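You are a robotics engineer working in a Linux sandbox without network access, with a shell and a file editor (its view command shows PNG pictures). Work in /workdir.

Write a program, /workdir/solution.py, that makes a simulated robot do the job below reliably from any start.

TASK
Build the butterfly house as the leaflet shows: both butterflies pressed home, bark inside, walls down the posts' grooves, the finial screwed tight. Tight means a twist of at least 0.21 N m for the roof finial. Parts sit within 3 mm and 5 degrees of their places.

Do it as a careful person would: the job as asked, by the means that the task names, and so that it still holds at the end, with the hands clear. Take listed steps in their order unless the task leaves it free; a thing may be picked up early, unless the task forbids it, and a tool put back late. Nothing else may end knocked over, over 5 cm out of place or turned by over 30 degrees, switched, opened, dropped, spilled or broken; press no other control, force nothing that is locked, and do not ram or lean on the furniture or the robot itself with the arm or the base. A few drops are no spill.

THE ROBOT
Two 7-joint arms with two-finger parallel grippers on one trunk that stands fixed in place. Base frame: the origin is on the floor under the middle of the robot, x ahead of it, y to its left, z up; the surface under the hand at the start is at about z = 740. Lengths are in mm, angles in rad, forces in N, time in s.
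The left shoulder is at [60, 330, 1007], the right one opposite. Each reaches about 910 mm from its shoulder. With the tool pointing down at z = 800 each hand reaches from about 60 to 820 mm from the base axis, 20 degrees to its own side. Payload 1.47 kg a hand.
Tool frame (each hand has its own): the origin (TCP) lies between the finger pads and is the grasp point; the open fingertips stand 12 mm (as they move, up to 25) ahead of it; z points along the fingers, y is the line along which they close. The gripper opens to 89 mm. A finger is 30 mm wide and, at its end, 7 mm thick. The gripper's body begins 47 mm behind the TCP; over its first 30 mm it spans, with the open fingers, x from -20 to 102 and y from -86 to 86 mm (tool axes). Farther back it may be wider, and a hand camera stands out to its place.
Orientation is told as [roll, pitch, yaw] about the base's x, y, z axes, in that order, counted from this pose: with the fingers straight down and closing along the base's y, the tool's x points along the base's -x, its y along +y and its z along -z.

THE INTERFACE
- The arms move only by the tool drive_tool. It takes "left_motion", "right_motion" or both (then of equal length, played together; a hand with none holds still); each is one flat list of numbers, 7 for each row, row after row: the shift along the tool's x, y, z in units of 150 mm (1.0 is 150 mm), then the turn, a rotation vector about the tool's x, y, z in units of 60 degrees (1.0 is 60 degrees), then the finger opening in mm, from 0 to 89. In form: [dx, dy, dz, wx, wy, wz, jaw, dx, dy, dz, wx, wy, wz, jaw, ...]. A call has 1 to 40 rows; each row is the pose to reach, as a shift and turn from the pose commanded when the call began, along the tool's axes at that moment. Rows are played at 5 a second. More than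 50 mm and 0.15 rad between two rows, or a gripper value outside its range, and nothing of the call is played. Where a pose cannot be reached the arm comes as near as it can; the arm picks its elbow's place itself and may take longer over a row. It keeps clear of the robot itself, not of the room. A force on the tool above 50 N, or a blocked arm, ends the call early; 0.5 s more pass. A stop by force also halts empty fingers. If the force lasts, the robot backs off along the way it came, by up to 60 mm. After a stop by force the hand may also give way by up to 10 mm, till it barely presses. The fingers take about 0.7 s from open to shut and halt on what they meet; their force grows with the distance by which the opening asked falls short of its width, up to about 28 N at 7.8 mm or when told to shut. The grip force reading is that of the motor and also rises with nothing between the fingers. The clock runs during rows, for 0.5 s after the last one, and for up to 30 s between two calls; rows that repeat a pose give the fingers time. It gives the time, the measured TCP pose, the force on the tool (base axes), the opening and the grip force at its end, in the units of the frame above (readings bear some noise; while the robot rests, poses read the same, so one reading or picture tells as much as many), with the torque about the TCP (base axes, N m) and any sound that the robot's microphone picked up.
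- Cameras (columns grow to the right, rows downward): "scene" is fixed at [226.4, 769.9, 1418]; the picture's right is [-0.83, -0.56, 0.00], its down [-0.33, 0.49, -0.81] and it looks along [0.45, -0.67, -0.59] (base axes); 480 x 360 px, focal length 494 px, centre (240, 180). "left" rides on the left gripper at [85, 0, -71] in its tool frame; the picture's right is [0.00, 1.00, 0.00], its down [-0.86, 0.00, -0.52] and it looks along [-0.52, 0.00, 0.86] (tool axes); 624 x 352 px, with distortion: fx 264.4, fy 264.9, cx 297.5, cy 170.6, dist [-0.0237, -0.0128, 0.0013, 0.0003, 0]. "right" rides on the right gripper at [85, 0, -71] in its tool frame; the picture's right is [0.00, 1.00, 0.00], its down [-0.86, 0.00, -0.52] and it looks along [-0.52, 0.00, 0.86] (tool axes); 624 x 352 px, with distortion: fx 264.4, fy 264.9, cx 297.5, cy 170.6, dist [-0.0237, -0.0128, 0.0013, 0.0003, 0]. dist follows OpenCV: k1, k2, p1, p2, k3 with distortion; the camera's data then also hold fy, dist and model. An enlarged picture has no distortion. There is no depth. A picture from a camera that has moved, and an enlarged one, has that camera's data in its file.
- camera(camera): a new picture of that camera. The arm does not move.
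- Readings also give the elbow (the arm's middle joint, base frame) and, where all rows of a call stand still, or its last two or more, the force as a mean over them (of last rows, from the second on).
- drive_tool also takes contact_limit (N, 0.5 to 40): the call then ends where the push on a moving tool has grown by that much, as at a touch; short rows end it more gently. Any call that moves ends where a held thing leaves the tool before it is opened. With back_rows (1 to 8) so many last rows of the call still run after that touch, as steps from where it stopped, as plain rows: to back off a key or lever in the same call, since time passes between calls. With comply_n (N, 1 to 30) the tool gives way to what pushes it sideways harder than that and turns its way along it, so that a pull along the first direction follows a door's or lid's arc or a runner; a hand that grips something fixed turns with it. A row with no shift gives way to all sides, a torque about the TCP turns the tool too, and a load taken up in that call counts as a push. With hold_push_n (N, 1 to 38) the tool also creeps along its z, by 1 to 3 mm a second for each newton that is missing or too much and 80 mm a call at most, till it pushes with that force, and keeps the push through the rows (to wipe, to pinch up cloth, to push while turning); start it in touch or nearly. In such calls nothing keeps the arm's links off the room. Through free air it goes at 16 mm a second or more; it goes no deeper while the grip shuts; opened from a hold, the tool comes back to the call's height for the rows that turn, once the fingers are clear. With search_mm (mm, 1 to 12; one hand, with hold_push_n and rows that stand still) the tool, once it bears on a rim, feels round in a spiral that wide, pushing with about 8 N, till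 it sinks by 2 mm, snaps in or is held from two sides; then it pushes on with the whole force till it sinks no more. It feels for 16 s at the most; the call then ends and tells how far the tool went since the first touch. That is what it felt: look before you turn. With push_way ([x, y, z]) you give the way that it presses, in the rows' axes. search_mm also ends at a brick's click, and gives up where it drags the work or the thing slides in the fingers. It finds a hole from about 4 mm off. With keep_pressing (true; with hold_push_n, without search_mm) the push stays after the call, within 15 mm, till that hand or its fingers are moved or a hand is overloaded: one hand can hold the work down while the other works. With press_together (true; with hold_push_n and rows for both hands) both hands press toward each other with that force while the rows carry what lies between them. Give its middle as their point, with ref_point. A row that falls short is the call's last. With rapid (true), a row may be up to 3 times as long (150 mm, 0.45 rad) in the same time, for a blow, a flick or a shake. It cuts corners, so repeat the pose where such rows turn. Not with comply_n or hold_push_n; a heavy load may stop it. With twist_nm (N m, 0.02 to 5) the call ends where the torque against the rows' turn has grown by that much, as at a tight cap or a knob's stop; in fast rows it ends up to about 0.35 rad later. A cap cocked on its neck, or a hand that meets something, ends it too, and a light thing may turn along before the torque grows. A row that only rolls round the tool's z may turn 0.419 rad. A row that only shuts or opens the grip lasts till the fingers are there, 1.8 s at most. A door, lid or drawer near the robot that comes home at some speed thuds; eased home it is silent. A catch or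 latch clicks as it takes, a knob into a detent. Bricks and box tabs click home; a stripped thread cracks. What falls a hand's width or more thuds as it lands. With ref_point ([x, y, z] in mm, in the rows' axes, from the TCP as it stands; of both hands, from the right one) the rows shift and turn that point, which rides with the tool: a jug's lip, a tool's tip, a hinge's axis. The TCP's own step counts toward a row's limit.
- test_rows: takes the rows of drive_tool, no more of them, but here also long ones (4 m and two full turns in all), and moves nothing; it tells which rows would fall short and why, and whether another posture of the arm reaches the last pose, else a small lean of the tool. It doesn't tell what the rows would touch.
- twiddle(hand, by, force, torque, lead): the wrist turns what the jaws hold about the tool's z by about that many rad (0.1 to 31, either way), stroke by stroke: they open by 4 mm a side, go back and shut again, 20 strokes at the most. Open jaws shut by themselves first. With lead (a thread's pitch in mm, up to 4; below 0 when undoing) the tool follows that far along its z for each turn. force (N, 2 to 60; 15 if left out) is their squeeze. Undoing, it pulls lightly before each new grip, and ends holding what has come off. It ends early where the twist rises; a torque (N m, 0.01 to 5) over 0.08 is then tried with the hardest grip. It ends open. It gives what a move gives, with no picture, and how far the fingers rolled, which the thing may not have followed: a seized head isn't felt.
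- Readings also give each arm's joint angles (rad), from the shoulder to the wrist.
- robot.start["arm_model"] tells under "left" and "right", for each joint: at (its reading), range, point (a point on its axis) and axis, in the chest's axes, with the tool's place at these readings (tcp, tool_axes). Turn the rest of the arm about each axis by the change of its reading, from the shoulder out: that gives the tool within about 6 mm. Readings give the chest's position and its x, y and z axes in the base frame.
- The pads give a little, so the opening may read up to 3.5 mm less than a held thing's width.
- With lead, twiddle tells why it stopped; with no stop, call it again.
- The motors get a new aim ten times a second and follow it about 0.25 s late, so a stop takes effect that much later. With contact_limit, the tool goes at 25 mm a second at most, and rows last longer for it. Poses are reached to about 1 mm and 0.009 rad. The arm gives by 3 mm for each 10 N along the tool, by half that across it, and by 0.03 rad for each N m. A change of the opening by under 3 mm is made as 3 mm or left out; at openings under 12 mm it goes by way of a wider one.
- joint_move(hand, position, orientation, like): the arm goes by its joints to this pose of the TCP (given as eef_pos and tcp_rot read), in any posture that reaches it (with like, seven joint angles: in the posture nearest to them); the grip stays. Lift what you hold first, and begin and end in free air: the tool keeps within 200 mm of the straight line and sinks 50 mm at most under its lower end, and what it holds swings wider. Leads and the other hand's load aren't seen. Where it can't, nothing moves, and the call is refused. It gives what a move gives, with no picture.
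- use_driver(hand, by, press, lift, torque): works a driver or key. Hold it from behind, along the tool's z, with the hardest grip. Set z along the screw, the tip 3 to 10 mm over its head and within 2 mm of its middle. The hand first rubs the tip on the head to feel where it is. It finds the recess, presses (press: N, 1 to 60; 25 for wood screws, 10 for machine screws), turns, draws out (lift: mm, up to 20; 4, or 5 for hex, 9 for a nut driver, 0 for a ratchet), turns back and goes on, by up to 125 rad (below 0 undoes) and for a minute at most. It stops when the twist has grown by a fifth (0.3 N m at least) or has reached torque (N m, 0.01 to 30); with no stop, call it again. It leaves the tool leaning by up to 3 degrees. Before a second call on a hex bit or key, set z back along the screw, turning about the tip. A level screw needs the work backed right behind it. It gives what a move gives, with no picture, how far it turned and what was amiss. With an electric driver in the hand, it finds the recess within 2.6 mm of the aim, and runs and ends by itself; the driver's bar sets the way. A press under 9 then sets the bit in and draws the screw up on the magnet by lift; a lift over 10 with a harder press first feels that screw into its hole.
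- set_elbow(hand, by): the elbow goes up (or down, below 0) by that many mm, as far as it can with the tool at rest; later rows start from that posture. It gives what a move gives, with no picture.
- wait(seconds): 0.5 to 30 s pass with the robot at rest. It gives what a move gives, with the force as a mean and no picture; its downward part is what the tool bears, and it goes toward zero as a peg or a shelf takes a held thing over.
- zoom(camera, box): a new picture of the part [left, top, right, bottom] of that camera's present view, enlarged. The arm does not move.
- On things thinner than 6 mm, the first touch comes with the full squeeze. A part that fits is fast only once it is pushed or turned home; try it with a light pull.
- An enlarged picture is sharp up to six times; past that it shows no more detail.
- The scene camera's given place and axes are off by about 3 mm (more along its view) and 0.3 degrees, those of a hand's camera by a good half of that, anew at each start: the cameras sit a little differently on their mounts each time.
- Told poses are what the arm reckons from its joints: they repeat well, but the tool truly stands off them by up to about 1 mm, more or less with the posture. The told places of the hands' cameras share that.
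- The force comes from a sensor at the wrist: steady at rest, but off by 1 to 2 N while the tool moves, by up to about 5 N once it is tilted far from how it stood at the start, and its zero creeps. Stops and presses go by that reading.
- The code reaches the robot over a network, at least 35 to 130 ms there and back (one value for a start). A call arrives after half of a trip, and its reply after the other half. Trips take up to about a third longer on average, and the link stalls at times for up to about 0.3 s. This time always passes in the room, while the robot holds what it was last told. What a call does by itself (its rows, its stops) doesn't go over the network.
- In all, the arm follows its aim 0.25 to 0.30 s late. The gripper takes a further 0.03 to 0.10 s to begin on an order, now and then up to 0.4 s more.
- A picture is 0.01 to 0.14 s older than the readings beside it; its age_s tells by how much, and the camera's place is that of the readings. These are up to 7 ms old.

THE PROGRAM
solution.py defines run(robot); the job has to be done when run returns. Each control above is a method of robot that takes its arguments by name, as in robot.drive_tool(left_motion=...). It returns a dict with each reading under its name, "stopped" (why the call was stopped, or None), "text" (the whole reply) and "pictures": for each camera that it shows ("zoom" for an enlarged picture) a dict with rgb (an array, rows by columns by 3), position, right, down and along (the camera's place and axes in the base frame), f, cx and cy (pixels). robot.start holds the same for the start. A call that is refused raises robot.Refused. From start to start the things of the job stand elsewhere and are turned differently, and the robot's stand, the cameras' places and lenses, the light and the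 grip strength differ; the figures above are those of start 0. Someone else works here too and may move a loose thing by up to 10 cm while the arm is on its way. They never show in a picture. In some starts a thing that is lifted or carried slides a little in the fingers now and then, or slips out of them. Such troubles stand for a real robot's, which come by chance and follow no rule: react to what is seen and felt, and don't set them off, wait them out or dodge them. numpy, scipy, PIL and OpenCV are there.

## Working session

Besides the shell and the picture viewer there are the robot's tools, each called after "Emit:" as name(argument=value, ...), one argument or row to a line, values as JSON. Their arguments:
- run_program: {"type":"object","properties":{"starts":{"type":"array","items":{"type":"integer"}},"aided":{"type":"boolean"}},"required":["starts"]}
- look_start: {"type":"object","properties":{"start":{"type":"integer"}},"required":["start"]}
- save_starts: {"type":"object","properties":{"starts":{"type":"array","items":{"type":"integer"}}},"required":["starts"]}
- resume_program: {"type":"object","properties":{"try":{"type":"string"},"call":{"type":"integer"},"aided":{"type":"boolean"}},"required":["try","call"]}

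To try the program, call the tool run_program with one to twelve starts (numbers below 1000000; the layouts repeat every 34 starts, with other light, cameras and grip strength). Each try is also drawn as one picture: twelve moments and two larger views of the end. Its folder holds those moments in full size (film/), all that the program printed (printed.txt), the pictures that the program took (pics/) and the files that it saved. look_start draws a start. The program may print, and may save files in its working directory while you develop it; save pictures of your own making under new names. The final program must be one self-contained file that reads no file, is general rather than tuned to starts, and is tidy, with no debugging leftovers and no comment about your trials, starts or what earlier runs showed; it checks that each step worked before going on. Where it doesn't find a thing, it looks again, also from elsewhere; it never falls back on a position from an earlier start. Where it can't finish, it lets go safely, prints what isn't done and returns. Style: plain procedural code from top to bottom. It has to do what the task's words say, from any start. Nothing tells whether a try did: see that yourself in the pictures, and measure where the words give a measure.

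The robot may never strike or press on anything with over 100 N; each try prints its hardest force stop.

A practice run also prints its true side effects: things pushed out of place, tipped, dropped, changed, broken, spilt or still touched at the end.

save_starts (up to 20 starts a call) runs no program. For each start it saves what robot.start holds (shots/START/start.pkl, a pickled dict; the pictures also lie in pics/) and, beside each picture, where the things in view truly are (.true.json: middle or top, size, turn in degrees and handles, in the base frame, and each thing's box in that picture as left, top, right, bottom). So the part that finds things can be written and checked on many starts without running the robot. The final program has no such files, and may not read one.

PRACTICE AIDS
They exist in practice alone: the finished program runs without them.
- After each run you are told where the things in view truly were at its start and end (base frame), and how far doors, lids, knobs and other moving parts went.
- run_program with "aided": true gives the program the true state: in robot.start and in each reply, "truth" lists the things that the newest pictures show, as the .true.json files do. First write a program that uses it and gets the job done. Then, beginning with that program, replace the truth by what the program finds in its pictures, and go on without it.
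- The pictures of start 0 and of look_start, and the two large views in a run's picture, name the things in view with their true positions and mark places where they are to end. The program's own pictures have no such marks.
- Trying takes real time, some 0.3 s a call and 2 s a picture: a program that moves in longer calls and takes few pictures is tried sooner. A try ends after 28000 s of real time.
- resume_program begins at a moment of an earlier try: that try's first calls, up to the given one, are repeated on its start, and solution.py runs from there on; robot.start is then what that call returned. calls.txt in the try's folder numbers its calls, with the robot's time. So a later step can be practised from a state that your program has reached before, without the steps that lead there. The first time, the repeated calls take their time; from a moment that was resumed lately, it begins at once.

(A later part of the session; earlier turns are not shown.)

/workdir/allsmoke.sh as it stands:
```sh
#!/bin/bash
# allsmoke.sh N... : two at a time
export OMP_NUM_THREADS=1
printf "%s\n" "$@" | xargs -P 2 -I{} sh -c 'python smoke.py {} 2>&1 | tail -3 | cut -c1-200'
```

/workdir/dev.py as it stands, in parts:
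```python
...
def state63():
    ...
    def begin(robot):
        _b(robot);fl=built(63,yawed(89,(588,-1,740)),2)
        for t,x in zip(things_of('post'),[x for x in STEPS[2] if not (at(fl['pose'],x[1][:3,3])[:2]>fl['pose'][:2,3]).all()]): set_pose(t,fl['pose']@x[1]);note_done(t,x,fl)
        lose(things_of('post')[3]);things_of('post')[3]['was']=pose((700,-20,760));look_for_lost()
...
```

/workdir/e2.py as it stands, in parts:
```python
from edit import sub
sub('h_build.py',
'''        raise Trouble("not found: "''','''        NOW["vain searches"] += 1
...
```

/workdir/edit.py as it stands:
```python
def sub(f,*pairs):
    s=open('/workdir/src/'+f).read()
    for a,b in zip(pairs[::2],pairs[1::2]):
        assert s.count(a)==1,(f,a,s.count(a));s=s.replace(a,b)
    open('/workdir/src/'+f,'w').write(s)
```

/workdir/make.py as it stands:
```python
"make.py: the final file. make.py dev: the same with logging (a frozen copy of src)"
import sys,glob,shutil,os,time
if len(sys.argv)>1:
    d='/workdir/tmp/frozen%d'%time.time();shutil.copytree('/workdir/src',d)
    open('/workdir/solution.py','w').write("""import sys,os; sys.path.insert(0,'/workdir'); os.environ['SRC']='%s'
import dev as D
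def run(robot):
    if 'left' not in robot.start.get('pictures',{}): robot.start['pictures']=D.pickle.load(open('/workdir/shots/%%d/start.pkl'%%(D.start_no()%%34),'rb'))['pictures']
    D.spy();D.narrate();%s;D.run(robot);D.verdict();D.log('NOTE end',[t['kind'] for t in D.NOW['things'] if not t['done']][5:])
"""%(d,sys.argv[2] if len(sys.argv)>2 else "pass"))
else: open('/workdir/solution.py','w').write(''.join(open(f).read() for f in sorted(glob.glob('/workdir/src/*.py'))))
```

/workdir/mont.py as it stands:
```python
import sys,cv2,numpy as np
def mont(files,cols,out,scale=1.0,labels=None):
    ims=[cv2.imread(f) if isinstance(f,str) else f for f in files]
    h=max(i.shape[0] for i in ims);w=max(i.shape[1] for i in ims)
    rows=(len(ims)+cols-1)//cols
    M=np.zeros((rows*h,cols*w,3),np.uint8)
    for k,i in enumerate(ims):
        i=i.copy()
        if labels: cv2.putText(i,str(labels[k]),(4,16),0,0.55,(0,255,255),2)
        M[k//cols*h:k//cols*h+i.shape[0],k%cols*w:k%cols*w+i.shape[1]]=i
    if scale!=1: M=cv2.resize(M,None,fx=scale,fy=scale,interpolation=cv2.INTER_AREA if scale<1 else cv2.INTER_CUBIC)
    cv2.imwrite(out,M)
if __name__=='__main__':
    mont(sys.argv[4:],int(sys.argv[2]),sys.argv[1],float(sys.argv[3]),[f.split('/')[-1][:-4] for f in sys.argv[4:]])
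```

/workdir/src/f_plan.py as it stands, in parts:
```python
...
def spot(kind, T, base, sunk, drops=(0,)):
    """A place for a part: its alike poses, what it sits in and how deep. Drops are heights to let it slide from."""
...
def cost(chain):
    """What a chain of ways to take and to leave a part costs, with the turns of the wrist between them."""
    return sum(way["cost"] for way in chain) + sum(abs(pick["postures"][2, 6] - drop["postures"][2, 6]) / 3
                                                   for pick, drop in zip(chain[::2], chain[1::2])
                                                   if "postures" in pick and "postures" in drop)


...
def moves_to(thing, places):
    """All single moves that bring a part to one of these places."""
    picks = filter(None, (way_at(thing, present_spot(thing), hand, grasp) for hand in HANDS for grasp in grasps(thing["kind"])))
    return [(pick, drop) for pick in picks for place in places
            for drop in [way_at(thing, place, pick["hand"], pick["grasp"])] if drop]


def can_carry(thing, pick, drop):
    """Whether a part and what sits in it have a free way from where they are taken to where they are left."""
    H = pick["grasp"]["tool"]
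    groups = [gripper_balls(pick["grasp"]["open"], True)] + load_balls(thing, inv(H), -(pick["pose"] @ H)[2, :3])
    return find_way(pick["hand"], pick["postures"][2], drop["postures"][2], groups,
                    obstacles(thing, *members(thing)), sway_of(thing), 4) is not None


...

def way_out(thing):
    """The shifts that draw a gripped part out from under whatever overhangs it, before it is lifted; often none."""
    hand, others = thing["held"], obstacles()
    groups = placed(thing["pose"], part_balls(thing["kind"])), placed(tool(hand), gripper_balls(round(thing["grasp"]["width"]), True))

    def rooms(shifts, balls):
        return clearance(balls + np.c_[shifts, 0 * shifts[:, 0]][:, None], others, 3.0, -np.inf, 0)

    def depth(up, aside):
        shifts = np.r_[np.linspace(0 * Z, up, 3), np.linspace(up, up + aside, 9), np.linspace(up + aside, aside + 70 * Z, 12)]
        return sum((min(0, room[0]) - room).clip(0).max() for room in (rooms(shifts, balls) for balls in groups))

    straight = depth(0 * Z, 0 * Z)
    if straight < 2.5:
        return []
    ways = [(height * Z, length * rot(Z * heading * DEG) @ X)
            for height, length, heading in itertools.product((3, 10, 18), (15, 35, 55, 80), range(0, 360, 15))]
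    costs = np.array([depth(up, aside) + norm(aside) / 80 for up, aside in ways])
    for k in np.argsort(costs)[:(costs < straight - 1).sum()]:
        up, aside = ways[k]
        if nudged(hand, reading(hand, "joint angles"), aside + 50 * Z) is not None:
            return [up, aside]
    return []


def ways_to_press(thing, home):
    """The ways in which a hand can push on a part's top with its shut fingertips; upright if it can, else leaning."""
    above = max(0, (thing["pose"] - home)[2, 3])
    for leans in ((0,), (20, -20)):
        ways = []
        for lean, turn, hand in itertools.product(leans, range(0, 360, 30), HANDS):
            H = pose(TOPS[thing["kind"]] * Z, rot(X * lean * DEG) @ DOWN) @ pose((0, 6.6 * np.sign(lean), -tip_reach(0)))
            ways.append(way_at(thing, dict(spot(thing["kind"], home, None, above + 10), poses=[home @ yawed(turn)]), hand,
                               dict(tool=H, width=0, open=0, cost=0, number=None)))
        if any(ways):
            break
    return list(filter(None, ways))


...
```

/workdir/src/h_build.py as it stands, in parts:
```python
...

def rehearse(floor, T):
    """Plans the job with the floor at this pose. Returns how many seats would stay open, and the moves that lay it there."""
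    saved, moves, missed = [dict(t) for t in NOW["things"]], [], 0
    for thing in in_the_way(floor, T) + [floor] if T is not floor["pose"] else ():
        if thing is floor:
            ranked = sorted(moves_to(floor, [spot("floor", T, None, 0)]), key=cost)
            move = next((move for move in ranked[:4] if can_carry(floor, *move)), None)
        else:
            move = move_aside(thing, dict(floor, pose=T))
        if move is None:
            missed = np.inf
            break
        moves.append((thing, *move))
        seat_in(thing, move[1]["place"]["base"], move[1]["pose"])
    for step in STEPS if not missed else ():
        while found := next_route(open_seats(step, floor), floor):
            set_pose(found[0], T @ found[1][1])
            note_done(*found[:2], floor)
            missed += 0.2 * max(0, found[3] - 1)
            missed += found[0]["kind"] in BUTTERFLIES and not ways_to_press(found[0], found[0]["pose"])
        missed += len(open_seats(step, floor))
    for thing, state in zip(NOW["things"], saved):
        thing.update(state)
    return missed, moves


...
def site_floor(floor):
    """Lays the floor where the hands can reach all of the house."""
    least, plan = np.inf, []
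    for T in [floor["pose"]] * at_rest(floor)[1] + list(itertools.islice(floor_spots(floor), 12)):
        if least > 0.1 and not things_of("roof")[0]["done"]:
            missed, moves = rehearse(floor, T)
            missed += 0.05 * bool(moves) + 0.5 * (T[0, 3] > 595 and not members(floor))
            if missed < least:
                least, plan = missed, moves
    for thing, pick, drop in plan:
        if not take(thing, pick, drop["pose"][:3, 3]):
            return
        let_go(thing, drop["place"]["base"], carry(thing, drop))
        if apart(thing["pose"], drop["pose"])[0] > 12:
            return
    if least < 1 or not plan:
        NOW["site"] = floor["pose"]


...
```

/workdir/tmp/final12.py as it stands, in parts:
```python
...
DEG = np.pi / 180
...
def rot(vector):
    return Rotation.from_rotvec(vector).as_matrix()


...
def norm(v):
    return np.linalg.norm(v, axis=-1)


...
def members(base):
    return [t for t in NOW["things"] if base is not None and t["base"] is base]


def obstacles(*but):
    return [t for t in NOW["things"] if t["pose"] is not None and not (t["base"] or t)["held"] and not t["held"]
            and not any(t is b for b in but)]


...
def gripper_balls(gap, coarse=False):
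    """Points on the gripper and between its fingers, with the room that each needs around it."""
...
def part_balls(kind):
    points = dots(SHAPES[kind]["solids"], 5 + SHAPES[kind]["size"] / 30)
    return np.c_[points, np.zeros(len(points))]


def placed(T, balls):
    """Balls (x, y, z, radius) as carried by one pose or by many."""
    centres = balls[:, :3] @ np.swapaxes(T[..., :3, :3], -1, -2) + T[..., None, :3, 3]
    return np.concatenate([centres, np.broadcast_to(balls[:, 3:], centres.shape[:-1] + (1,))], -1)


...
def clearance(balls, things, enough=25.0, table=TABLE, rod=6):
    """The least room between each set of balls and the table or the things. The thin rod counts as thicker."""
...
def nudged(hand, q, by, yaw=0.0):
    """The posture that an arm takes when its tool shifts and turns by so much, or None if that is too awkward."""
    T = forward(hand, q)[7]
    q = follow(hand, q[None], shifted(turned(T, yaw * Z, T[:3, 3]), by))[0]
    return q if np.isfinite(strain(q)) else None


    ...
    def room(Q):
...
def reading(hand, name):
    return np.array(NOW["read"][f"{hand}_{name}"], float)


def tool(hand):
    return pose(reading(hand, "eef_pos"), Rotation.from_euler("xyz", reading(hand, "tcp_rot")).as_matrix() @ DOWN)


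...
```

```bash
cd /workdir; cat > e4.py <<'EOF'
from edit import sub
s=open('src/f_plan.py').read()
a=s.index('def way_out(thing):');b=s.index('def ways_to_press')
new='''def way_out(thing):
    """The shifts that draw a gripped part out from under whatever overhangs it, before it is lifted; often none."""
    hand, others, skin = thing["held"], obstacles(), placed(thing["pose"], part_balls(thing["kind"]))
    around = np.concatenate([placed(t["pose"], part_balls(t["kind"])) for t in others])
    around = around[clearance(around[:, None], [thing], 100.0, -np.inf) < 90]
    fingers = placed(tool(hand), gripper_balls(round(thing["grasp"]["width"]), True))

    def depth(up, aside):
        shifts = np.r_[np.linspace(0 * Z, up, 2), np.linspace(up, up + aside, 8), np.linspace(up + aside, aside + 70 * Z, 14)]
        rooms = [clearance(balls + way * np.c_[shifts, 0 * shifts[:, 0]][:, None], things, 1.0, -np.inf, 0)
                 for balls, way, things in ((np.r_[skin, fingers], 1, others), (around, -1, [thing])) if len(balls)]
        return max((min(0, room[0]) - room).max() for room in rooms).clip(0)

    straight = depth(0 * Z, 0 * Z)
    if straight < 2.5:
        return []
    ways = [(height * Z, length * rot(Z * heading * DEG) @ X)
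            for height, length, heading in itertools.product((3, 10, 18), (15, 35, 55, 80), range(0, 360, 20))]
    costs = np.array([depth(up, aside) + norm(aside) / 80 for up, aside in ways])
    for k in np.argsort(costs)[:(costs < straight - 1).sum()]:
        up, aside = ways[k]
        if nudged(hand, reading(hand, "joint angles"), aside + 50 * Z) is not None:
            return [up, aside]
    return []


'''
open('src/f_plan.py','w').write(s[:a]+new+s[b:])
EOF
python e4.py; OMP_NUM_THREADS=1 python t37.py 2>&1 | tail -8; ls runs/034_start63/film; sed -n 770,830p runs/034_start63/calls.txt | cut -c1-110
```

```text
[574.24  26.56 741.06  89.27   0.07   0.01] 0.3517176045724437
[637.07  -1.55 774.41  84.23  -0.24 101.24] 0.5529789035514158 [[637.07  -1.55 774.41]
 [794.2  -17.28 743.03]]
{'position': [766.7, -13.9, 984.9], 'right': [-0.0916, -0.9958, 0.0133], 'down': [-0.9213, 0.0898, 0.3784], 'along': [-0.378, 0.0225, -0.9256], 'f': 218.2, 'cx': 287.1, 'cy': 169.9, 'age_s': 0.018}
[693.98  -8.31 901.97  -5.14  -9.   179.23] [ 0.15 -0.03 -0.99]
right 110 [ 727.67  -10.69  772.12   -5.8    -8.76 -179.76]
[array([ 0.,  0., 18.]), array([ 2.6 , 14.77,  0.  ])] 0.6489040851593018
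00_0s.png
01_76s.png
02_135s.png
03_208s.png
04_322s.png
05_496s.png
06_680s.png
07_934s.png
08_1150s.png
09_1418s.png
10_1664s.png
11_1989s.png
770 906.7 s drive_tool
771 908.1 s drive_tool
772 909.2 s wait
773 909.2 s zoom
774 909.3 s zoom
775 909.4 s zoom
776 912.5 s drive_tool
777 913.5 s joint_move
778 915.5 s joint_move
779 916.7 s drive_tool
780 919.2 s joint_move
781 920.3 s wait
782 920.4 s zoom
783 926.9 s drive_tool
784 927.9 s wait
785 928.0 s zoom
786 928.1 s zoom
787 928.1 s zoom
788 928.2 s zoom
789 930.0 s drive_tool
790 931.0 s wait
791 934.0 s drive_tool
792 935.0 s drive_tool
793 938.2 s drive_tool
794 940.1 s drive_tool
795 942.4 s drive_tool
796 943.4 s wait
797 943.5 s zoom
798 945.6 s joint_move
799 947.2 s wait
800 947.3 s zoom
801 947.4 s zoom
802 948.8 s drive_tool
803 950.7 s joint_move
804 951.8 s wait
805 951.9 s zoom
806 951.9 s zoom
807 952.0 s zoom
808 952.1 s zoom
809 952.2 s zoom
810 952.4 s zoom
811 952.5 s zoom
812 952.6 s zoom
813 952.7 s zoom
814 953.0 s zoom
815 953.0 s zoom
816 953.2 s zoom
817 953.4 s zoom
818 953.5 s zoom
819 954.8 s zoom
820 954.9 s zoom
821 963.7 s joint_move
822 964.7 s wait
823 964.8 s zoom
824 964.9 s zoom
825 966.0 s zoom
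826 971.4 s drive_tool
827 974.4 s drive_tool
828 976.6 s drive_tool
829 978.8 s drive_tool
830 980.9 s joint_move
```

```bash
cd /workdir; sed -i 's/yawed(89,(588,-1,740))/yawed(89,(578,26,740))/' dev.py; time bash allsmoke.sh 0 3; python make.py dev "D.only_floor(40)"; cat solution.py; cat brief.sh
```

```text
0 40s sim 488 []
3 43s sim 481 []
import sys,os; sys.path.insert(0,'/workdir'); os.environ['SRC']='/workdir/tmp/frozen1798666284'
import dev as D
def run(robot):
    if 'left' not in robot.start.get('pictures',{}): robot.start['pictures']=D.pickle.load(open('/workdir/shots/%d/start.pkl'%(D.start_no()%34),'rb'))['pictures']
    D.spy();D.narrate();D.only_floor(40);D.run(robot);D.verdict();D.log('NOTE end',[t['kind'] for t in D.NOW['things'] if not t['done']][5:])
#!/bin/bash
# brief.sh RUNPREFIX : troubles and verdicts
for d in runs/$1_start*; do echo "== $d $(tail -1 $d/log.txt | cut -c1-60)"; grep -E "TROUBLE|VERDICT|TWIDDLE|put down|thud|crack" $d/log.txt | sed -E "s/ f \[.*m \[[^]]*\]//; s/TROUBLE //; s/ +/ /g" | cut -c1-${2:-170} | head -${3:-14}; done
real	0m44.345s
user	1m23.625s
sys	0m0.492s
```

Emit:
run_program(
  starts=[2,7,13,20],
  aided=true,
)

```text
start 2: the program ran to its end; ended at 221 s after 164 calls; force stops 0; side effects: none; picture: runs/035_start2/film.png
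truly, at the start (base frame, mm): butterfly house floor middle [738.0, -106.0, 862.0], turned 177.0 degrees; grooved corner post middle [556.0, 257.0, 829.0], turned 85.0 degrees; grooved corner post middle [551.0, 207.0, 829.0], turned 85.0 degrees; grooved corner post middle [547.0, 157.0, 829.0], turned 175.0 degrees; grooved corner post middle [542.0, 107.0, 829.0], turned 175.0 degrees; plain back wall middle [819.0, 198.0, 821.0], turned -92.0 degrees; one-slot side wall middle [719.0, 202.0, 821.0], turned -92.0 degrees; one-slot side wall middle [815.0, 94.0, 821.0], turned -92.0 degrees; three-slot front wall middle [715.0, 98.0, 821.0], turned -92.0 degrees; bark strip middle [470.0, -274.0, 810.0], turned -87.0 degrees; bark strip middle [473.0, -324.0, 810.0], turned -87.0 degrees; butterfly house roof middle [734.0, -333.0, 774.0], turned -93.0 degrees; copper nectar cup middle [462.0, -105.0, 754.0], turned -57.0 degrees; roof finial middle [596.0, -526.0, 754.0], turned -16.0 degrees; orange stem butterfly middle [620.0, -417.0, 752.0], turned -110.0 degrees; blue stem butterfly middle [600.0, -197.0, 752.0], turned -16.0 degrees
truly, at the end (base frame, mm): butterfly house floor middle [553.0, -80.0, 862.0], turned 90.0 degrees; grooved corner post middle [556.0, 257.0, 829.0], turned 85.0 degrees; grooved corner post middle [551.0, 207.0, 829.0], turned 85.0 degrees; grooved corner post middle [547.0, 157.0, 829.0], turned 175.0 degrees; grooved corner post middle [542.0, 107.0, 829.0], turned 175.0 degrees; plain back wall middle [819.0, 198.0, 821.0], turned -92.0 degrees; one-slot side wall middle [719.0, 202.0, 821.0], turned -92.0 degrees; one-slot side wall middle [815.0, 94.0, 821.0], turned -92.0 degrees; three-slot front wall middle [715.0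, 98.0, 821.0], turned -92.0 degrees; bark strip middle [470.0, -274.0, 810.0], turned -87.0 degrees; bark strip middle [473.0, -324.0, 810.0], turned -87.0 degrees; butterfly house roof middle [734.0, -333.0, 774.0], turned -93.0 degrees; copper nectar cup middle [645.0, 451.0, 754.0], turned 5.0 degrees; roof finial middle [596.0, -526.0, 754.0], turned -16.0 degrees; orange stem butterfly middle [620.0, -417.0, 752.0], turned -110.0 degrees; blue stem butterfly middle [600.0, -197.0, 752.0], turned -16.0 degrees
the floor is not where it was; trying again
Not done: cup, orange butterfly, blue butterfly, bark, bark, post, post, post, post, side wall, side wall, back wall, front wall, roof, finial

start 7: the program ran to its end; ended at 190 s after 140 calls; force stops 0; side effects: none; picture: runs/035_start7/film.png
truly, at the start (base frame, mm): butterfly house floor middle [733.0, 97.0, 862.0], turned -173.0 degrees; grooved corner post middle [457.0, 412.0, 829.0], turned 104.0 degrees; grooved corner post middle [469.0, 363.0, 829.0], turned 104.0 degrees; grooved corner post middle [481.0, 314.0, 829.0], turned -166.0 degrees; grooved corner post middle [493.0, 266.0, 829.0], turned -166.0 degrees; plain back wall middle [703.0, 425.0, 821.0], turned -69.0 degrees; one-slot side wall middle [609.0, 388.0, 821.0], turned -69.0 degrees; one-slot side wall middle [740.0, 328.0, 821.0], turned -69.0 degrees; three-slot front wall middle [647.0, 292.0, 821.0], turned -69.0 degrees; bark strip middle [510.0, -65.0, 810.0], turned -90.0 degrees; bark strip middle [510.0, -115.0, 810.0], turned -90.0 degrees; butterfly house roof middle [706.0, -139.0, 774.0], turned 162.0 degrees; copper nectar cup middle [751.0, -341.0, 754.0], turned 8.0 degrees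; roof finial middle [445.0, 112.0, 754.0], turned -47.0 degrees; orange stem butterfly middle [435.0, -233.0, 752.0], turned 155.0 degrees; blue stem butterfly middle [574.0, 100.0, 752.0], turned 25.0 degrees
truly, at the end (base frame, mm): butterfly house floor middle [582.0, 99.0, 862.0], turned 90.0 degrees; grooved corner post middle [457.0, 412.0, 829.0], turned 104.0 degrees; grooved corner post middle [469.0, 363.0, 829.0], turned 104.0 degrees; grooved corner post middle [481.0, 314.0, 829.0], turned -166.0 degrees; grooved corner post middle [493.0, 266.0, 829.0], turned -166.0 degrees; plain back wall middle [703.0, 425.0, 821.0], turned -69.0 degrees; one-slot side wall middle [609.0, 388.0, 821.0], turned -69.0 degrees; one-slot side wall middle [740.0, 328.0, 821.0], turned -69.0 degrees; three-slot front wall middle [647.0, 292.0, 821.0], turned -69.0 degrees; bark strip middle [510.0, -65.0, 810.0], turned -90.0 degrees; bark strip middle [510.0, -115.0, 810.0], turned -90.0 degrees; butterfly house roof middle [706.0, -139.0, 774.0], turned 162.0 degrees; copper nectar cup middle [751.0, -341.0, 754.0], turned 8.0 degrees; roof finial middle [445.0, 112.0, 754.0], turned -47.0 degrees; orange stem butterfly middle [435.0, -233.0, 752.0], turned 155.0 degrees; blue stem butterfly middle [509.0, -239.0, 778.0], turned 45.0 degrees
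Not done: cup, orange butterfly, blue butterfly, bark, bark, post, post, post, post, side wall, side wall, back wall, front wall, roof, finial

start 13: the program ran to its end; ended at 104 s after 79 calls; force stops 0; side effects: none; picture: runs/035_start13/film.png
truly, at the start (base frame, mm): butterfly house floor middle [563.0, 63.0, 862.0], turned 91.0 degrees; grooved corner post middle [514.0, 339.0, 829.0], turned 98.0 degrees; grooved corner post middle [520.0, 290.0, 829.0], turned 98.0 degrees; grooved corner post middle [527.0, 240.0, 829.0], turned -172.0 degrees; grooved corner post middle [534.0, 191.0, 829.0], turned -172.0 degrees; plain back wall middle [716.0, 351.0, 821.0], turned -66.0 degrees; one-slot side wall middle [624.0, 311.0, 821.0], turned -66.0 degrees; one-slot side wall middle [757.0, 255.0, 821.0], turned -66.0 degrees; three-slot front wall middle [666.0, 215.0, 821.0], turned -66.0 degrees; bark strip middle [463.0, -119.0, 810.0], turned -87.0 degrees; bark strip middle [466.0, -169.0, 810.0], turned -87.0 degrees; butterfly house roof middle [720.0, -147.0, 774.0], turned -169.0 degrees; copper nectar cup middle [704.0, -285.0, 754.0], turned -26.0 degrees; roof finial middle [569.0, -260.0, 754.0], turned -80.0 degrees; orange stem butterfly middle [798.0, -277.0, 752.0], turned -21.0 degrees; blue stem butterfly middle [580.0, -66.0, 752.0], turned 6.0 degrees
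truly, at the end (base frame, mm): butterfly house floor middle [523.0, 54.0, 862.0], turned 90.0 degrees; grooved corner post middle [514.0, 339.0, 829.0], turned 98.0 degrees; grooved corner post middle [520.0, 290.0, 829.0], turned 98.0 degrees; grooved corner post middle [527.0, 240.0, 829.0], turned -172.0 degrees; grooved corner post middle [534.0, 191.0, 829.0], turned -172.0 degrees; plain back wall middle [716.0, 351.0, 821.0], turned -66.0 degrees; one-slot side wall middle [624.0, 311.0, 821.0], turned -66.0 degrees; one-slot side wall middle [757.0, 255.0, 821.0], turned -66.0 degrees; three-slot front wall middle [666.0, 215.0, 821.0], turned -66.0 degrees; bark strip middle [463.0, -119.0, 810.0], turned -87.0 degrees; bark strip middle [466.0, -169.0, 810.0], turned -87.0 degrees; butterfly house roof middle [720.0, -147.0, 774.0], turned -169.0 degrees; copper nectar cup middle [704.0, -285.0, 754.0], turned -26.0 degrees; roof finial middle [569.0, -260.0, 754.0], turned -80.0 degrees; orange stem butterfly middle [798.0, -277.0, 752.0], turned -21.0 degrees; blue stem butterfly middle [580.0, -66.0, 752.0], turned 6.0 degrees
Not done: cup, orange butterfly, blue butterfly, bark, bark, post, post, post, post, side wall, side wall, back wall, front wall, roof, finial

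start 20: the program ran to its end; ended at 104 s after 81 calls; force stops 0; side effects: none; picture: runs/035_start20/film.png
truly, at the start (base frame, mm): butterfly house floor middle [652.0, 50.0, 862.0], turned -90.0 degrees; grooved corner post middle [481.0, 340.0, 829.0], turned 122.0 degrees; grooved corner post middle [508.0, 298.0, 829.0], turned 122.0 degrees; grooved corner post middle [535.0, 256.0, 829.0], turned -148.0 degrees; grooved corner post middle [561.0, 213.0, 829.0], turned -148.0 degrees; plain back wall middle [792.0, 337.0, 821.0], turned -93.0 degrees; one-slot side wall middle [692.0, 343.0, 821.0], turned -93.0 degrees; one-slot side wall middle [787.0, 234.0, 821.0], turned -93.0 degrees; three-slot front wall middle [687.0, 239.0, 821.0], turned -93.0 degrees; bark strip middle [509.0, -137.0, 810.0], turned -88.0 degrees; bark strip middle [511.0, -187.0, 810.0], turned -88.0 degrees; butterfly house roof middle [659.0, -135.0, 774.0], turned -84.0 degrees; copper nectar cup middle [439.0, -233.0, 754.0], turned 179.0 degrees; roof finial middle [751.0, -272.0, 754.0], turned -173.0 degrees; orange stem butterfly middle [683.0, -320.0, 752.0], turned -2.0 degrees; blue stem butterfly middle [633.0, -314.0, 752.0], turned -76.0 degrees
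truly, at the end (base frame, mm): butterfly house floor middle [517.0, 53.0, 862.0], turned -90.0 degrees; grooved corner post middle [481.0, 340.0, 829.0], turned 122.0 degrees; grooved corner post middle [508.0, 298.0, 829.0], turned 122.0 degrees; grooved corner post middle [535.0, 256.0, 829.0], turned -148.0 degrees; grooved corner post middle [561.0, 213.0, 829.0], turned -148.0 degrees; plain back wall middle [792.0, 337.0, 821.0], turned -93.0 degrees; one-slot side wall middle [692.0, 343.0, 821.0], turned -93.0 degrees; one-slot side wall middle [787.0, 234.0, 821.0], turned -93.0 degrees; three-slot front wall middle [687.0, 239.0, 821.0], turned -93.0 degrees; bark strip middle [509.0, -137.0, 810.0], turned -88.0 degrees; bark strip middle [511.0, -187.0, 810.0], turned -88.0 degrees; butterfly house roof middle [659.0, -135.0, 774.0], turned -84.0 degrees; copper nectar cup middle [439.0, -233.0, 754.0], turned 179.0 degrees; roof finial middle [751.0, -272.0, 754.0], turned -173.0 degrees; orange stem butterfly middle [683.0, -320.0, 752.0], turned -2.0 degrees; blue stem butterfly middle [633.0, -314.0, 752.0], turned -76.0 degrees
Not done: cup, orange butterfly, blue butterfly, bark, bark, post, post, post, post, side wall, side wall, back wall, front wall, roof, finial
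```

```bash
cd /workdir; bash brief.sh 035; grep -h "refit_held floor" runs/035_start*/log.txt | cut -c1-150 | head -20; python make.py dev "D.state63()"
```

```text
== runs/035_start13  103.8 NOTE end ['back wall', 'side wall', 'bark rack', 'bar
 103.8 VERDICT seen 0 of 15; off: []
== runs/035_start2  220.7 NOTE end ['back wall', 'side wall', 'bark rack', 'bar
 67.6 the floor is not where it was
 220.7 VERDICT seen 0 of 15; off: []
== runs/035_start20  103.3 NOTE end ['back wall', 'side wall', 'bark rack', 'bar
 103.3 VERDICT seen 0 of 15; off: []
== runs/035_start7  189.6 NOTE end ['back wall', 'side wall', 'bark rack', 'bar
 189.6 VERDICT seen 0 of 15; off: []
  91.1    FIT refit_held floor m0.96 len690 moved 0.6 mm 0.2 deg [490.   54.3 775.7  90.2   0.2   0.1] err [0.38 0.47 0.57] vs truth [ 0.4 -0.2  0.6]
 203.0    FIT refit_held floor m0.24 len988 moved 5.6 mm 2.3 deg [517.8 -85.  774.7  88.4   1.4   0.6] err [0.42 0.33 0.92] vs truth [6.3 9.1 0.3]
 203.0    FIT refit_held floor m0.96 len1070 moved 31.3 mm 9.2 deg [ 503.6 -106.6  776.2   87.2    7.6    4.2] err [0.13 0.15 0.42] vs truth [ 0.1 -0.
  87.1    FIT refit_held floor m0.96 len1736 moved 2.2 mm 0.4 deg [551.8  54.6 775.4 -89.9  -0.2   0.2] err [0.06 0.08 0.19] vs truth [-0.6  1.9 -0.7]
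 173.8    FIT refit_held floor m0.93 len1038 moved 8.5 mm 2.2 deg [545.5  93.4 774.9  89.7   1.6   1.1] err [0.13 0.14 0.39] vs truth [ 1.   0.7 -1.9]
```

```bash
cd /workdir; cat > e5.py <<'EOF'
from edit import sub
sub('h_build.py','''            ranked = sorted(moves_to(floor, [spot("floor", T, None, 0)]), key=cost)
            move = next((move for move in ranked[:4] if can_carry(floor, *move)), None)
''','''            ranked = sorted(moves_to(floor, [spot("floor", T, None, 0)]), key=lambda move: (is_aslant(move[0]), cost(move)))
            move = next((move for move in ranked[:6] if can_carry(floor, *move)), None)
''')
sub('h_build.py','''def rehearse(floor, T):''','''def is_aslant(pick):
    """Whether the rod is gripped so much aslant that the floor may swing in the fingers."""
    return pick["grasp"]["lean"] > 20


def rehearse(floor, T):''')
sub('h_build.py','''            missed += 0.05 * bool(moves) + 0.5 * (T[0, 3] > 595 and not members(floor))
''','''            missed += 0.5 * (T[0, 3] > 595 and not members(floor)) + (0.05 + 0.1 * is_aslant(moves[-1][1]) if moves else 0)
''')
EOF
cat edit.py; python e5.py; diff src/h_build.py tmp/src_bak12/h_build.py; time bash allsmoke.sh 1 2; python make.py dev "D.state63()"
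```

```text
def sub(f,*pairs):
    s=open('/workdir/src/'+f).read()
    for a,b in zip(pairs[::2],pairs[1::2]):
        assert s.count(a)==1,(f,a,s.count(a));s=s.replace(a,b)
    open('/workdir/src/'+f,'w').write(s)
64,68d63
< def is_aslant(pick):
<     """Whether the rod is gripped so much aslant that the floor may swing in the fingers."""
<     return pick["grasp"]["lean"] > 20
< 
< 
74,75c69,70
<             ranked = sorted(moves_to(floor, [spot("floor", T, None, 0)]), key=lambda move: (is_aslant(move[0]), cost(move)))
<             move = next((move for move in ranked[:6] if can_carry(floor, *move)), None)
---
>             ranked = sorted(moves_to(floor, [spot("floor", T, None, 0)]), key=cost)
>             move = next((move for move in ranked[:4] if can_carry(floor, *move)), None)
121c116
<             missed += 0.5 * (T[0, 3] > 595 and not members(floor)) + (0.05 + 0.1 * is_aslant(moves[-1][1]) if moves else 0)
---
>             missed += 0.05 * bool(moves) + 0.5 * (T[0, 3] > 595 and not members(floor))
2 63s sim 544 []
1 101s sim 567 []
real	1m42.298s
user	2m41.367s
sys	0m0.666s
```

Emit:
resume_program(
  try="034_start63",
  call=775,
  aided=true,
)

```text
start 63: the program ran to its end; ended at 1071 s after 122 calls; force stops 0; side effects: none; picture: runs/036_start63/film.png
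truly, at the start (base frame, mm): butterfly house floor middle [599.0, 17.0, 862.0], turned -80.0 degrees; grooved corner post middle [490.0, 347.0, 829.0], turned 81.0 degrees; grooved corner post middle [482.0, 297.0, 829.0], turned 81.0 degrees; grooved corner post middle [474.0, 248.0, 829.0], turned 171.0 degrees; grooved corner post middle [467.0, 199.0, 829.0], turned 171.0 degrees; plain back wall middle [692.0, 346.0, 821.0], turned -70.0 degrees; one-slot side wall middle [599.0, 311.0, 821.0], turned -70.0 degrees; one-slot side wall middle [729.0, 249.0, 821.0], turned -70.0 degrees; three-slot front wall middle [635.0, 214.0, 821.0], turned -70.0 degrees; bark strip middle [513.0, -162.0, 810.0], turned -98.0 degrees; bark strip middle [506.0, -212.0, 810.0], turned -98.0 degrees; butterfly house roof middle [686.0, -186.0, 774.0], turned -88.0 degrees; copper nectar cup middle [826.0, -221.0, 754.0], turned -177.0 degrees; roof finial middle [597.0, -406.0, 754.0], turned 33.0 degrees; orange stem butterfly middle [682.0, -309.0, 752.0], turned -22.0 degrees; blue stem butterfly middle [538.0, -482.0, 752.0], turned -92.0 degrees
truly, at the end (base frame, mm): butterfly house floor middle [564.0, 27.0, 862.0], turned 89.0 degrees; grooved corner post middle [577.0, 71.0, 829.0], turned 179.0 degrees; grooved corner post middle [485.0, -17.0, 829.0], turned -2.0 degrees; grooved corner post middle [575.0, -19.0, 829.0], turned 89.0 degrees; grooved corner post middle [487.0, 73.0, 829.0], turned -91.0 degrees; plain back wall middle [692.0, 346.0, 821.0], turned -70.0 degrees; one-slot side wall middle [599.0, 311.0, 821.0], turned -70.0 degrees; one-slot side wall middle [729.0, 249.0, 821.0], turned -70.0 degrees; three-slot front wall middle [635.0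, 214.0, 821.0], turned -70.0 degrees; bark strip middle [531.0, 46.0, 810.0], turned -90.0 degrees; bark strip middle [531.0, 9.0, 810.0], turned -91.0 degrees; butterfly house roof middle [686.0, -186.0, 774.0], turned -88.0 degrees; copper nectar cup middle [629.0, 26.0, 762.0], turned -106.0 degrees; roof finial middle [597.0, -406.0, 754.0], turned 33.0 degrees; orange stem butterfly middle [636.0, -27.0, 779.0], turned 90.0 degrees; blue stem butterfly middle [638.0, 77.0, 779.0], turned 90.0 degrees
Not done: side wall, side wall, back wall, front wall, roof, finial
```

```bash
cd /workdir; grep -vE "wait|joint" runs/036_start63/log.txt | sed -E "s/ m \[[^]]*\]//; s/ +/ /g" | cut -c1-190 | head -70
```

```text
 909.4 NOTE lost post
 910.7 #1 drive l at [ 490.7 73.6 1009.5] gap 88.7 f [0.0, -0.1, 0.4] 
 911.6 travelled, posture off 0.01
 913.8 travelled, posture off 0.01
 918.3 travelled, posture off 0.01
 919.3 FIT is_gone wall rack m0.81 len2436 moved 1.4 mm 0.7 deg [665.1 280.4 739.2 -69.6 0. 0.7] err [0.23 0.23 0.46] 
 919.3 FIT is_gone post rack m0.95 len1535 moved 1.2 mm 0.1 deg [477.6 272.3 739. 81.1 0. -0. ] err [0.17 0.13 0.53] 
 919.3 FIT is_gone bark rack m0.93 len1604 moved 2.4 mm 0.3 deg [ 499. -250.6 738.8 -97.7 0. -0. ] err [0.15 0.12 0.51] 
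 919.3 FIT is_gone floor m0.28 len6942 moved 1.7 mm 0.3 deg [576.7 26.4 741.1 89. -0. -0.3] err [0.16 0.19 0.51] vs truth [45.2 -1.3 1.2]
 919.3 FIT is_gone floor m0.29 len6798 moved 2.0 mm 0.3 deg [576.1 26.1 740.6 89.2 0.1 -0.2] err [0.15 0.24 0.49] vs truth [44.6 -1.1 0.7]
 919.3 NOTE lost floor
 919.3 FIT is_gone back wall m0.76 len1619 moved 1.9 mm 1.9 deg [693.7 346. 747.3 -69.5 -0.2 1.8] err [0.32 0.48 0.48] vs truth [-0.6 -0.5 0.7]
 919.3 FIT is_gone side wall m0.72 len1578 moved 1.4 mm 1.2 deg [597.9 311.8 747. -69.4 0.4 0.9] err [0.64 1.74 0.85] vs truth [-2. -0.1 0.5]
 919.3 FIT is_gone side wall m0.85 len1611 moved 1.7 mm 2.1 deg [730.4 249.6 747.2 -69.4 -0.1 2. ] err [0.25 0.13 0.46] vs truth [-1. -0.2 0.7]
 919.3 FIT is_gone front wall m0.81 len1535 moved 1.4 mm 1.0 deg [634.7 213.1 747.6 -69.6 -0.3 0.9] err [0.95 2.5 0.65] vs truth [-1.5 -1. 1.1]
 919.3 FIT is_gone roof m0.89 len2469 moved 1.5 mm 0.3 deg [ 684.7 -185.6 739.3 -87.7 0. -0.1] err [0.08 0.08 0.35] vs truth [-1.2 0.4 -0.7]
 919.3 FIT is_gone finial m0.31 len678 moved 3.3 mm 7.4 deg [ 588.2 -387.1 753.7 26.7 0.2 88.1] err [0.24 0.37 0.98] vs truth [0.2 1.1 0.4]
 919.3 NOTE lost finial
 919.3 NOTE found floor [531. 27. 740. 89. 0. 0.] None vs truth 0.7 mm 0.1 deg
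 919.3 NOTE found post [604. 0. 783. 84. 1. 101.] None vs truth 2.1 mm 1.2 deg
 919.3 NOTE found finial [ 603. -425. 751. -159. -4. 90.] None vs truth 3.0 mm 1.9 deg
 919.3 NOTE rehearse [531. 27. 89.] 0.2 []
 919.3 NOTE rehearse [510. 55. 120.] 0.2 ['floor']
 919.3 NOTE rehearse [550. 25. -90.] 0.2 ['floor']
 919.3 NOTE rehearse [550. 70. -90.] 0.2 ['floor']
 919.3 NOTE rehearse [550. -20. -90.] 0.2 ['floor']
 919.3 NOTE no way left [ 531. 27. 1010. -121. -0. 180.] [ 490. 25. 1000. -120. 0. -180.]
 919.3 NOTE rehearse [490. 25. 90.] 0.2 ['floor']
 919.3 NOTE rehearse [490. 70. 90.] 0.2 ['floor']
 919.3 NOTE rehearse [490. -20. 90.] 0.2 ['floor']
 919.3 NOTE rehearse [530. 25. 130.] 0.2 ['floor']
 919.3 NOTE rehearse [530. 55. -20.] 0.2 ['floor']
 919.3 NOTE rehearse [560. 85. -50.] 0.2 ['floor']
 919.3 NOTE rehearse [530. 70. 80.] 0.2 ['floor']
 919.3 NOTE rehearse [530. 10. 160.] 0.2 ['floor']
 919.3 MOVE post right 110 20.0 [604. 0. 783. 84. 1. 101.]
 963.1 travelled, posture off 0.03
 964.3 #34 drive r at [ 574.7 -230.8 1149.8] gap 33.9 f [-0.7, -0.9, -0.6] 
 967.0 FIT is_gone floor m0.86 len4187 moved 1.5 mm 0.1 deg [532.2 26.7 740. 89.1 0.1 -0.1] err [0.19 0.54 0.32] vs truth [ 1.1 -0.6 0.1]
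 973.4 #38 drive {'contact_limit': 10} r at [684.5 -7.5 839.8] gap 33.9 f [-0.4, -0.7, -0.4] 
 973.4 travelled, posture off 0.03
 974.4 FIT refit post m0.92 len3361 moved 2.4 mm 0.2 deg [604.7 1.3 780.6 84.5 0.9 101.2] err [0.08 0.17 0.41] vs truth [-0.8 0.5 -1. ]
 976.4 #44 drive r at [686.2 -5.5 837.6] gap 33.9 f [-0.2, -0.7, -0.4] 
 980.4 #46 drive {'contact_limit': 5} r at [695.9 -7.6 778.5] gap 33.9 f [-0.3, -0.8, -0.1] 
 981.4 #47 drive r at [695.8 -7.6 778.2] gap 20.0 f [-0.4, -0.8, -0.3] 
 981.4 NOTE way out [array([ 0., 0., 10.]), array([11.49, 9.64, 0. ])]
 983.1 #48 drive {'contact_limit': 6} r at [695.9 -7.7 787.9] gap 20.0 f [-0.3, -0.7, -0.7] 
 984.3 #49 drive {'contact_limit': 6} r at [706.9 2.5 787.8] gap 20.0 f [-0.4, -0.6, -0.7] 
 986.7 #50 drive {'contact_limit': 8} r at [707.1 2.1 833.3] gap 20.0 f [-0.2, -0.6, -0.7] 
 989.0 #51 drive r at [707.6 3. 914.7] gap 20.0 f [-0.4, -0.6, -0.9] 
 989.0 travelled, posture off 0.02
 990.1 FIT refit_held post m0.92 len800 moved 1.1 mm 0.0 deg [616.3 11.9 915.6 84.5 0.8 101.2] err [0.47 0.24 2.26] vs truth [-1.1 1. 1. ]
 990.1 NOTE hangs True 1.2 mm 0.3 deg
 990.1 took
 990.1 NOTE hand over post right 110 0 20
 990.1 FIT is_gone floor m0.86 len4490 moved 1.4 mm 0.1 deg [532.1 27. 739.9 89. -0. -0.1] err [0.19 0.54 0.33] vs truth [ 1. -0.6 -0. ]
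 992.3 #55 drive r at [684.1 -43.4 978.1] gap 20.0 f [-0.2, -0.7, -1.0] 
 993.4 FIT is_gone floor m0.86 len4490 moved 1.4 mm 0.1 deg [532.1 27. 739.9 89. -0. -0. ] err [0.19 0.53 0.32] vs truth [ 1. -0.6 -0. ]
 995.5 #58 drive r at [641.7 -32.5 993.4] gap 20.0 f [0.1, 0.1, -1.4] 
 996.6 FIT is_gone floor m0.87 len4490 moved 1.3 mm 0.1 deg [532.1 27. 739.9 89. -0. -0. ] err [0.19 0.53 0.32] vs truth [ 1. -0.6 -0.1]
 998.8 #61 drive r at [ 612.1 -23.1 1030.1] gap 20.0 f [-0.3, 0.9, -1.3] 
1000.8 #62 drive r at [ 599.5 -27.7 1080.4] gap 20.0 f [-0.7, 1.3, -2.0] 
1004.1 travelled, posture off 0.02
1006.1 #66 drive l at [ 419.7 489.9 1129.5] gap 33.6 f [-0.8, 0.1, -0.1] 
1010.9 travelled, posture off 0.01
1011.9 FIT refit_held post m0.85 len1736 moved 3.3 mm 1.5 deg [ 599.5 -89.9 1012.4 -179.8 0. 53.5] err [0.18 0.5 0.54] vs truth [-1.8 -0.2 -0.7]
1011.9 FIT refit_held post m0.85 len1730 moved 3.5 mm 1.5 deg [ 599.5 -89.7 1012.3 -179.8 0. 53.4] err [0.18 0.53 0.58] vs truth [-1.8 -0.1 -0.8]
1011.9 NOTE hangs True 4.2 mm 1.6 deg
1013.2 #72 drive l at [ 599.1 76.2 1135.1] gap 33.6 f [-0.4, 0.5, -0.2] 
1017.3 #74 drive {'contact_limit': 5} l at [ 598.7 27.2 1099.9] gap 33.6 f [-0.1, 0.7, 0.1] 
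```

```bash
cd /workdir; python make.py; cp solution.py tmp/final13.py; rm -rf tmp/src_bak13; cp -r src tmp/src_bak13; python -m py_compile solution.py && wc -l solution.py; python -m pyflakes solution.py 2>&1 | head; grep -nE "open\(|pickle|imwrite|truth|start [0-9]|TODO" solution.py; awk 'length>135' solution.py | wc -l
```

```text
2673 solution.py
python3.13: No module named pyflakes
5
```

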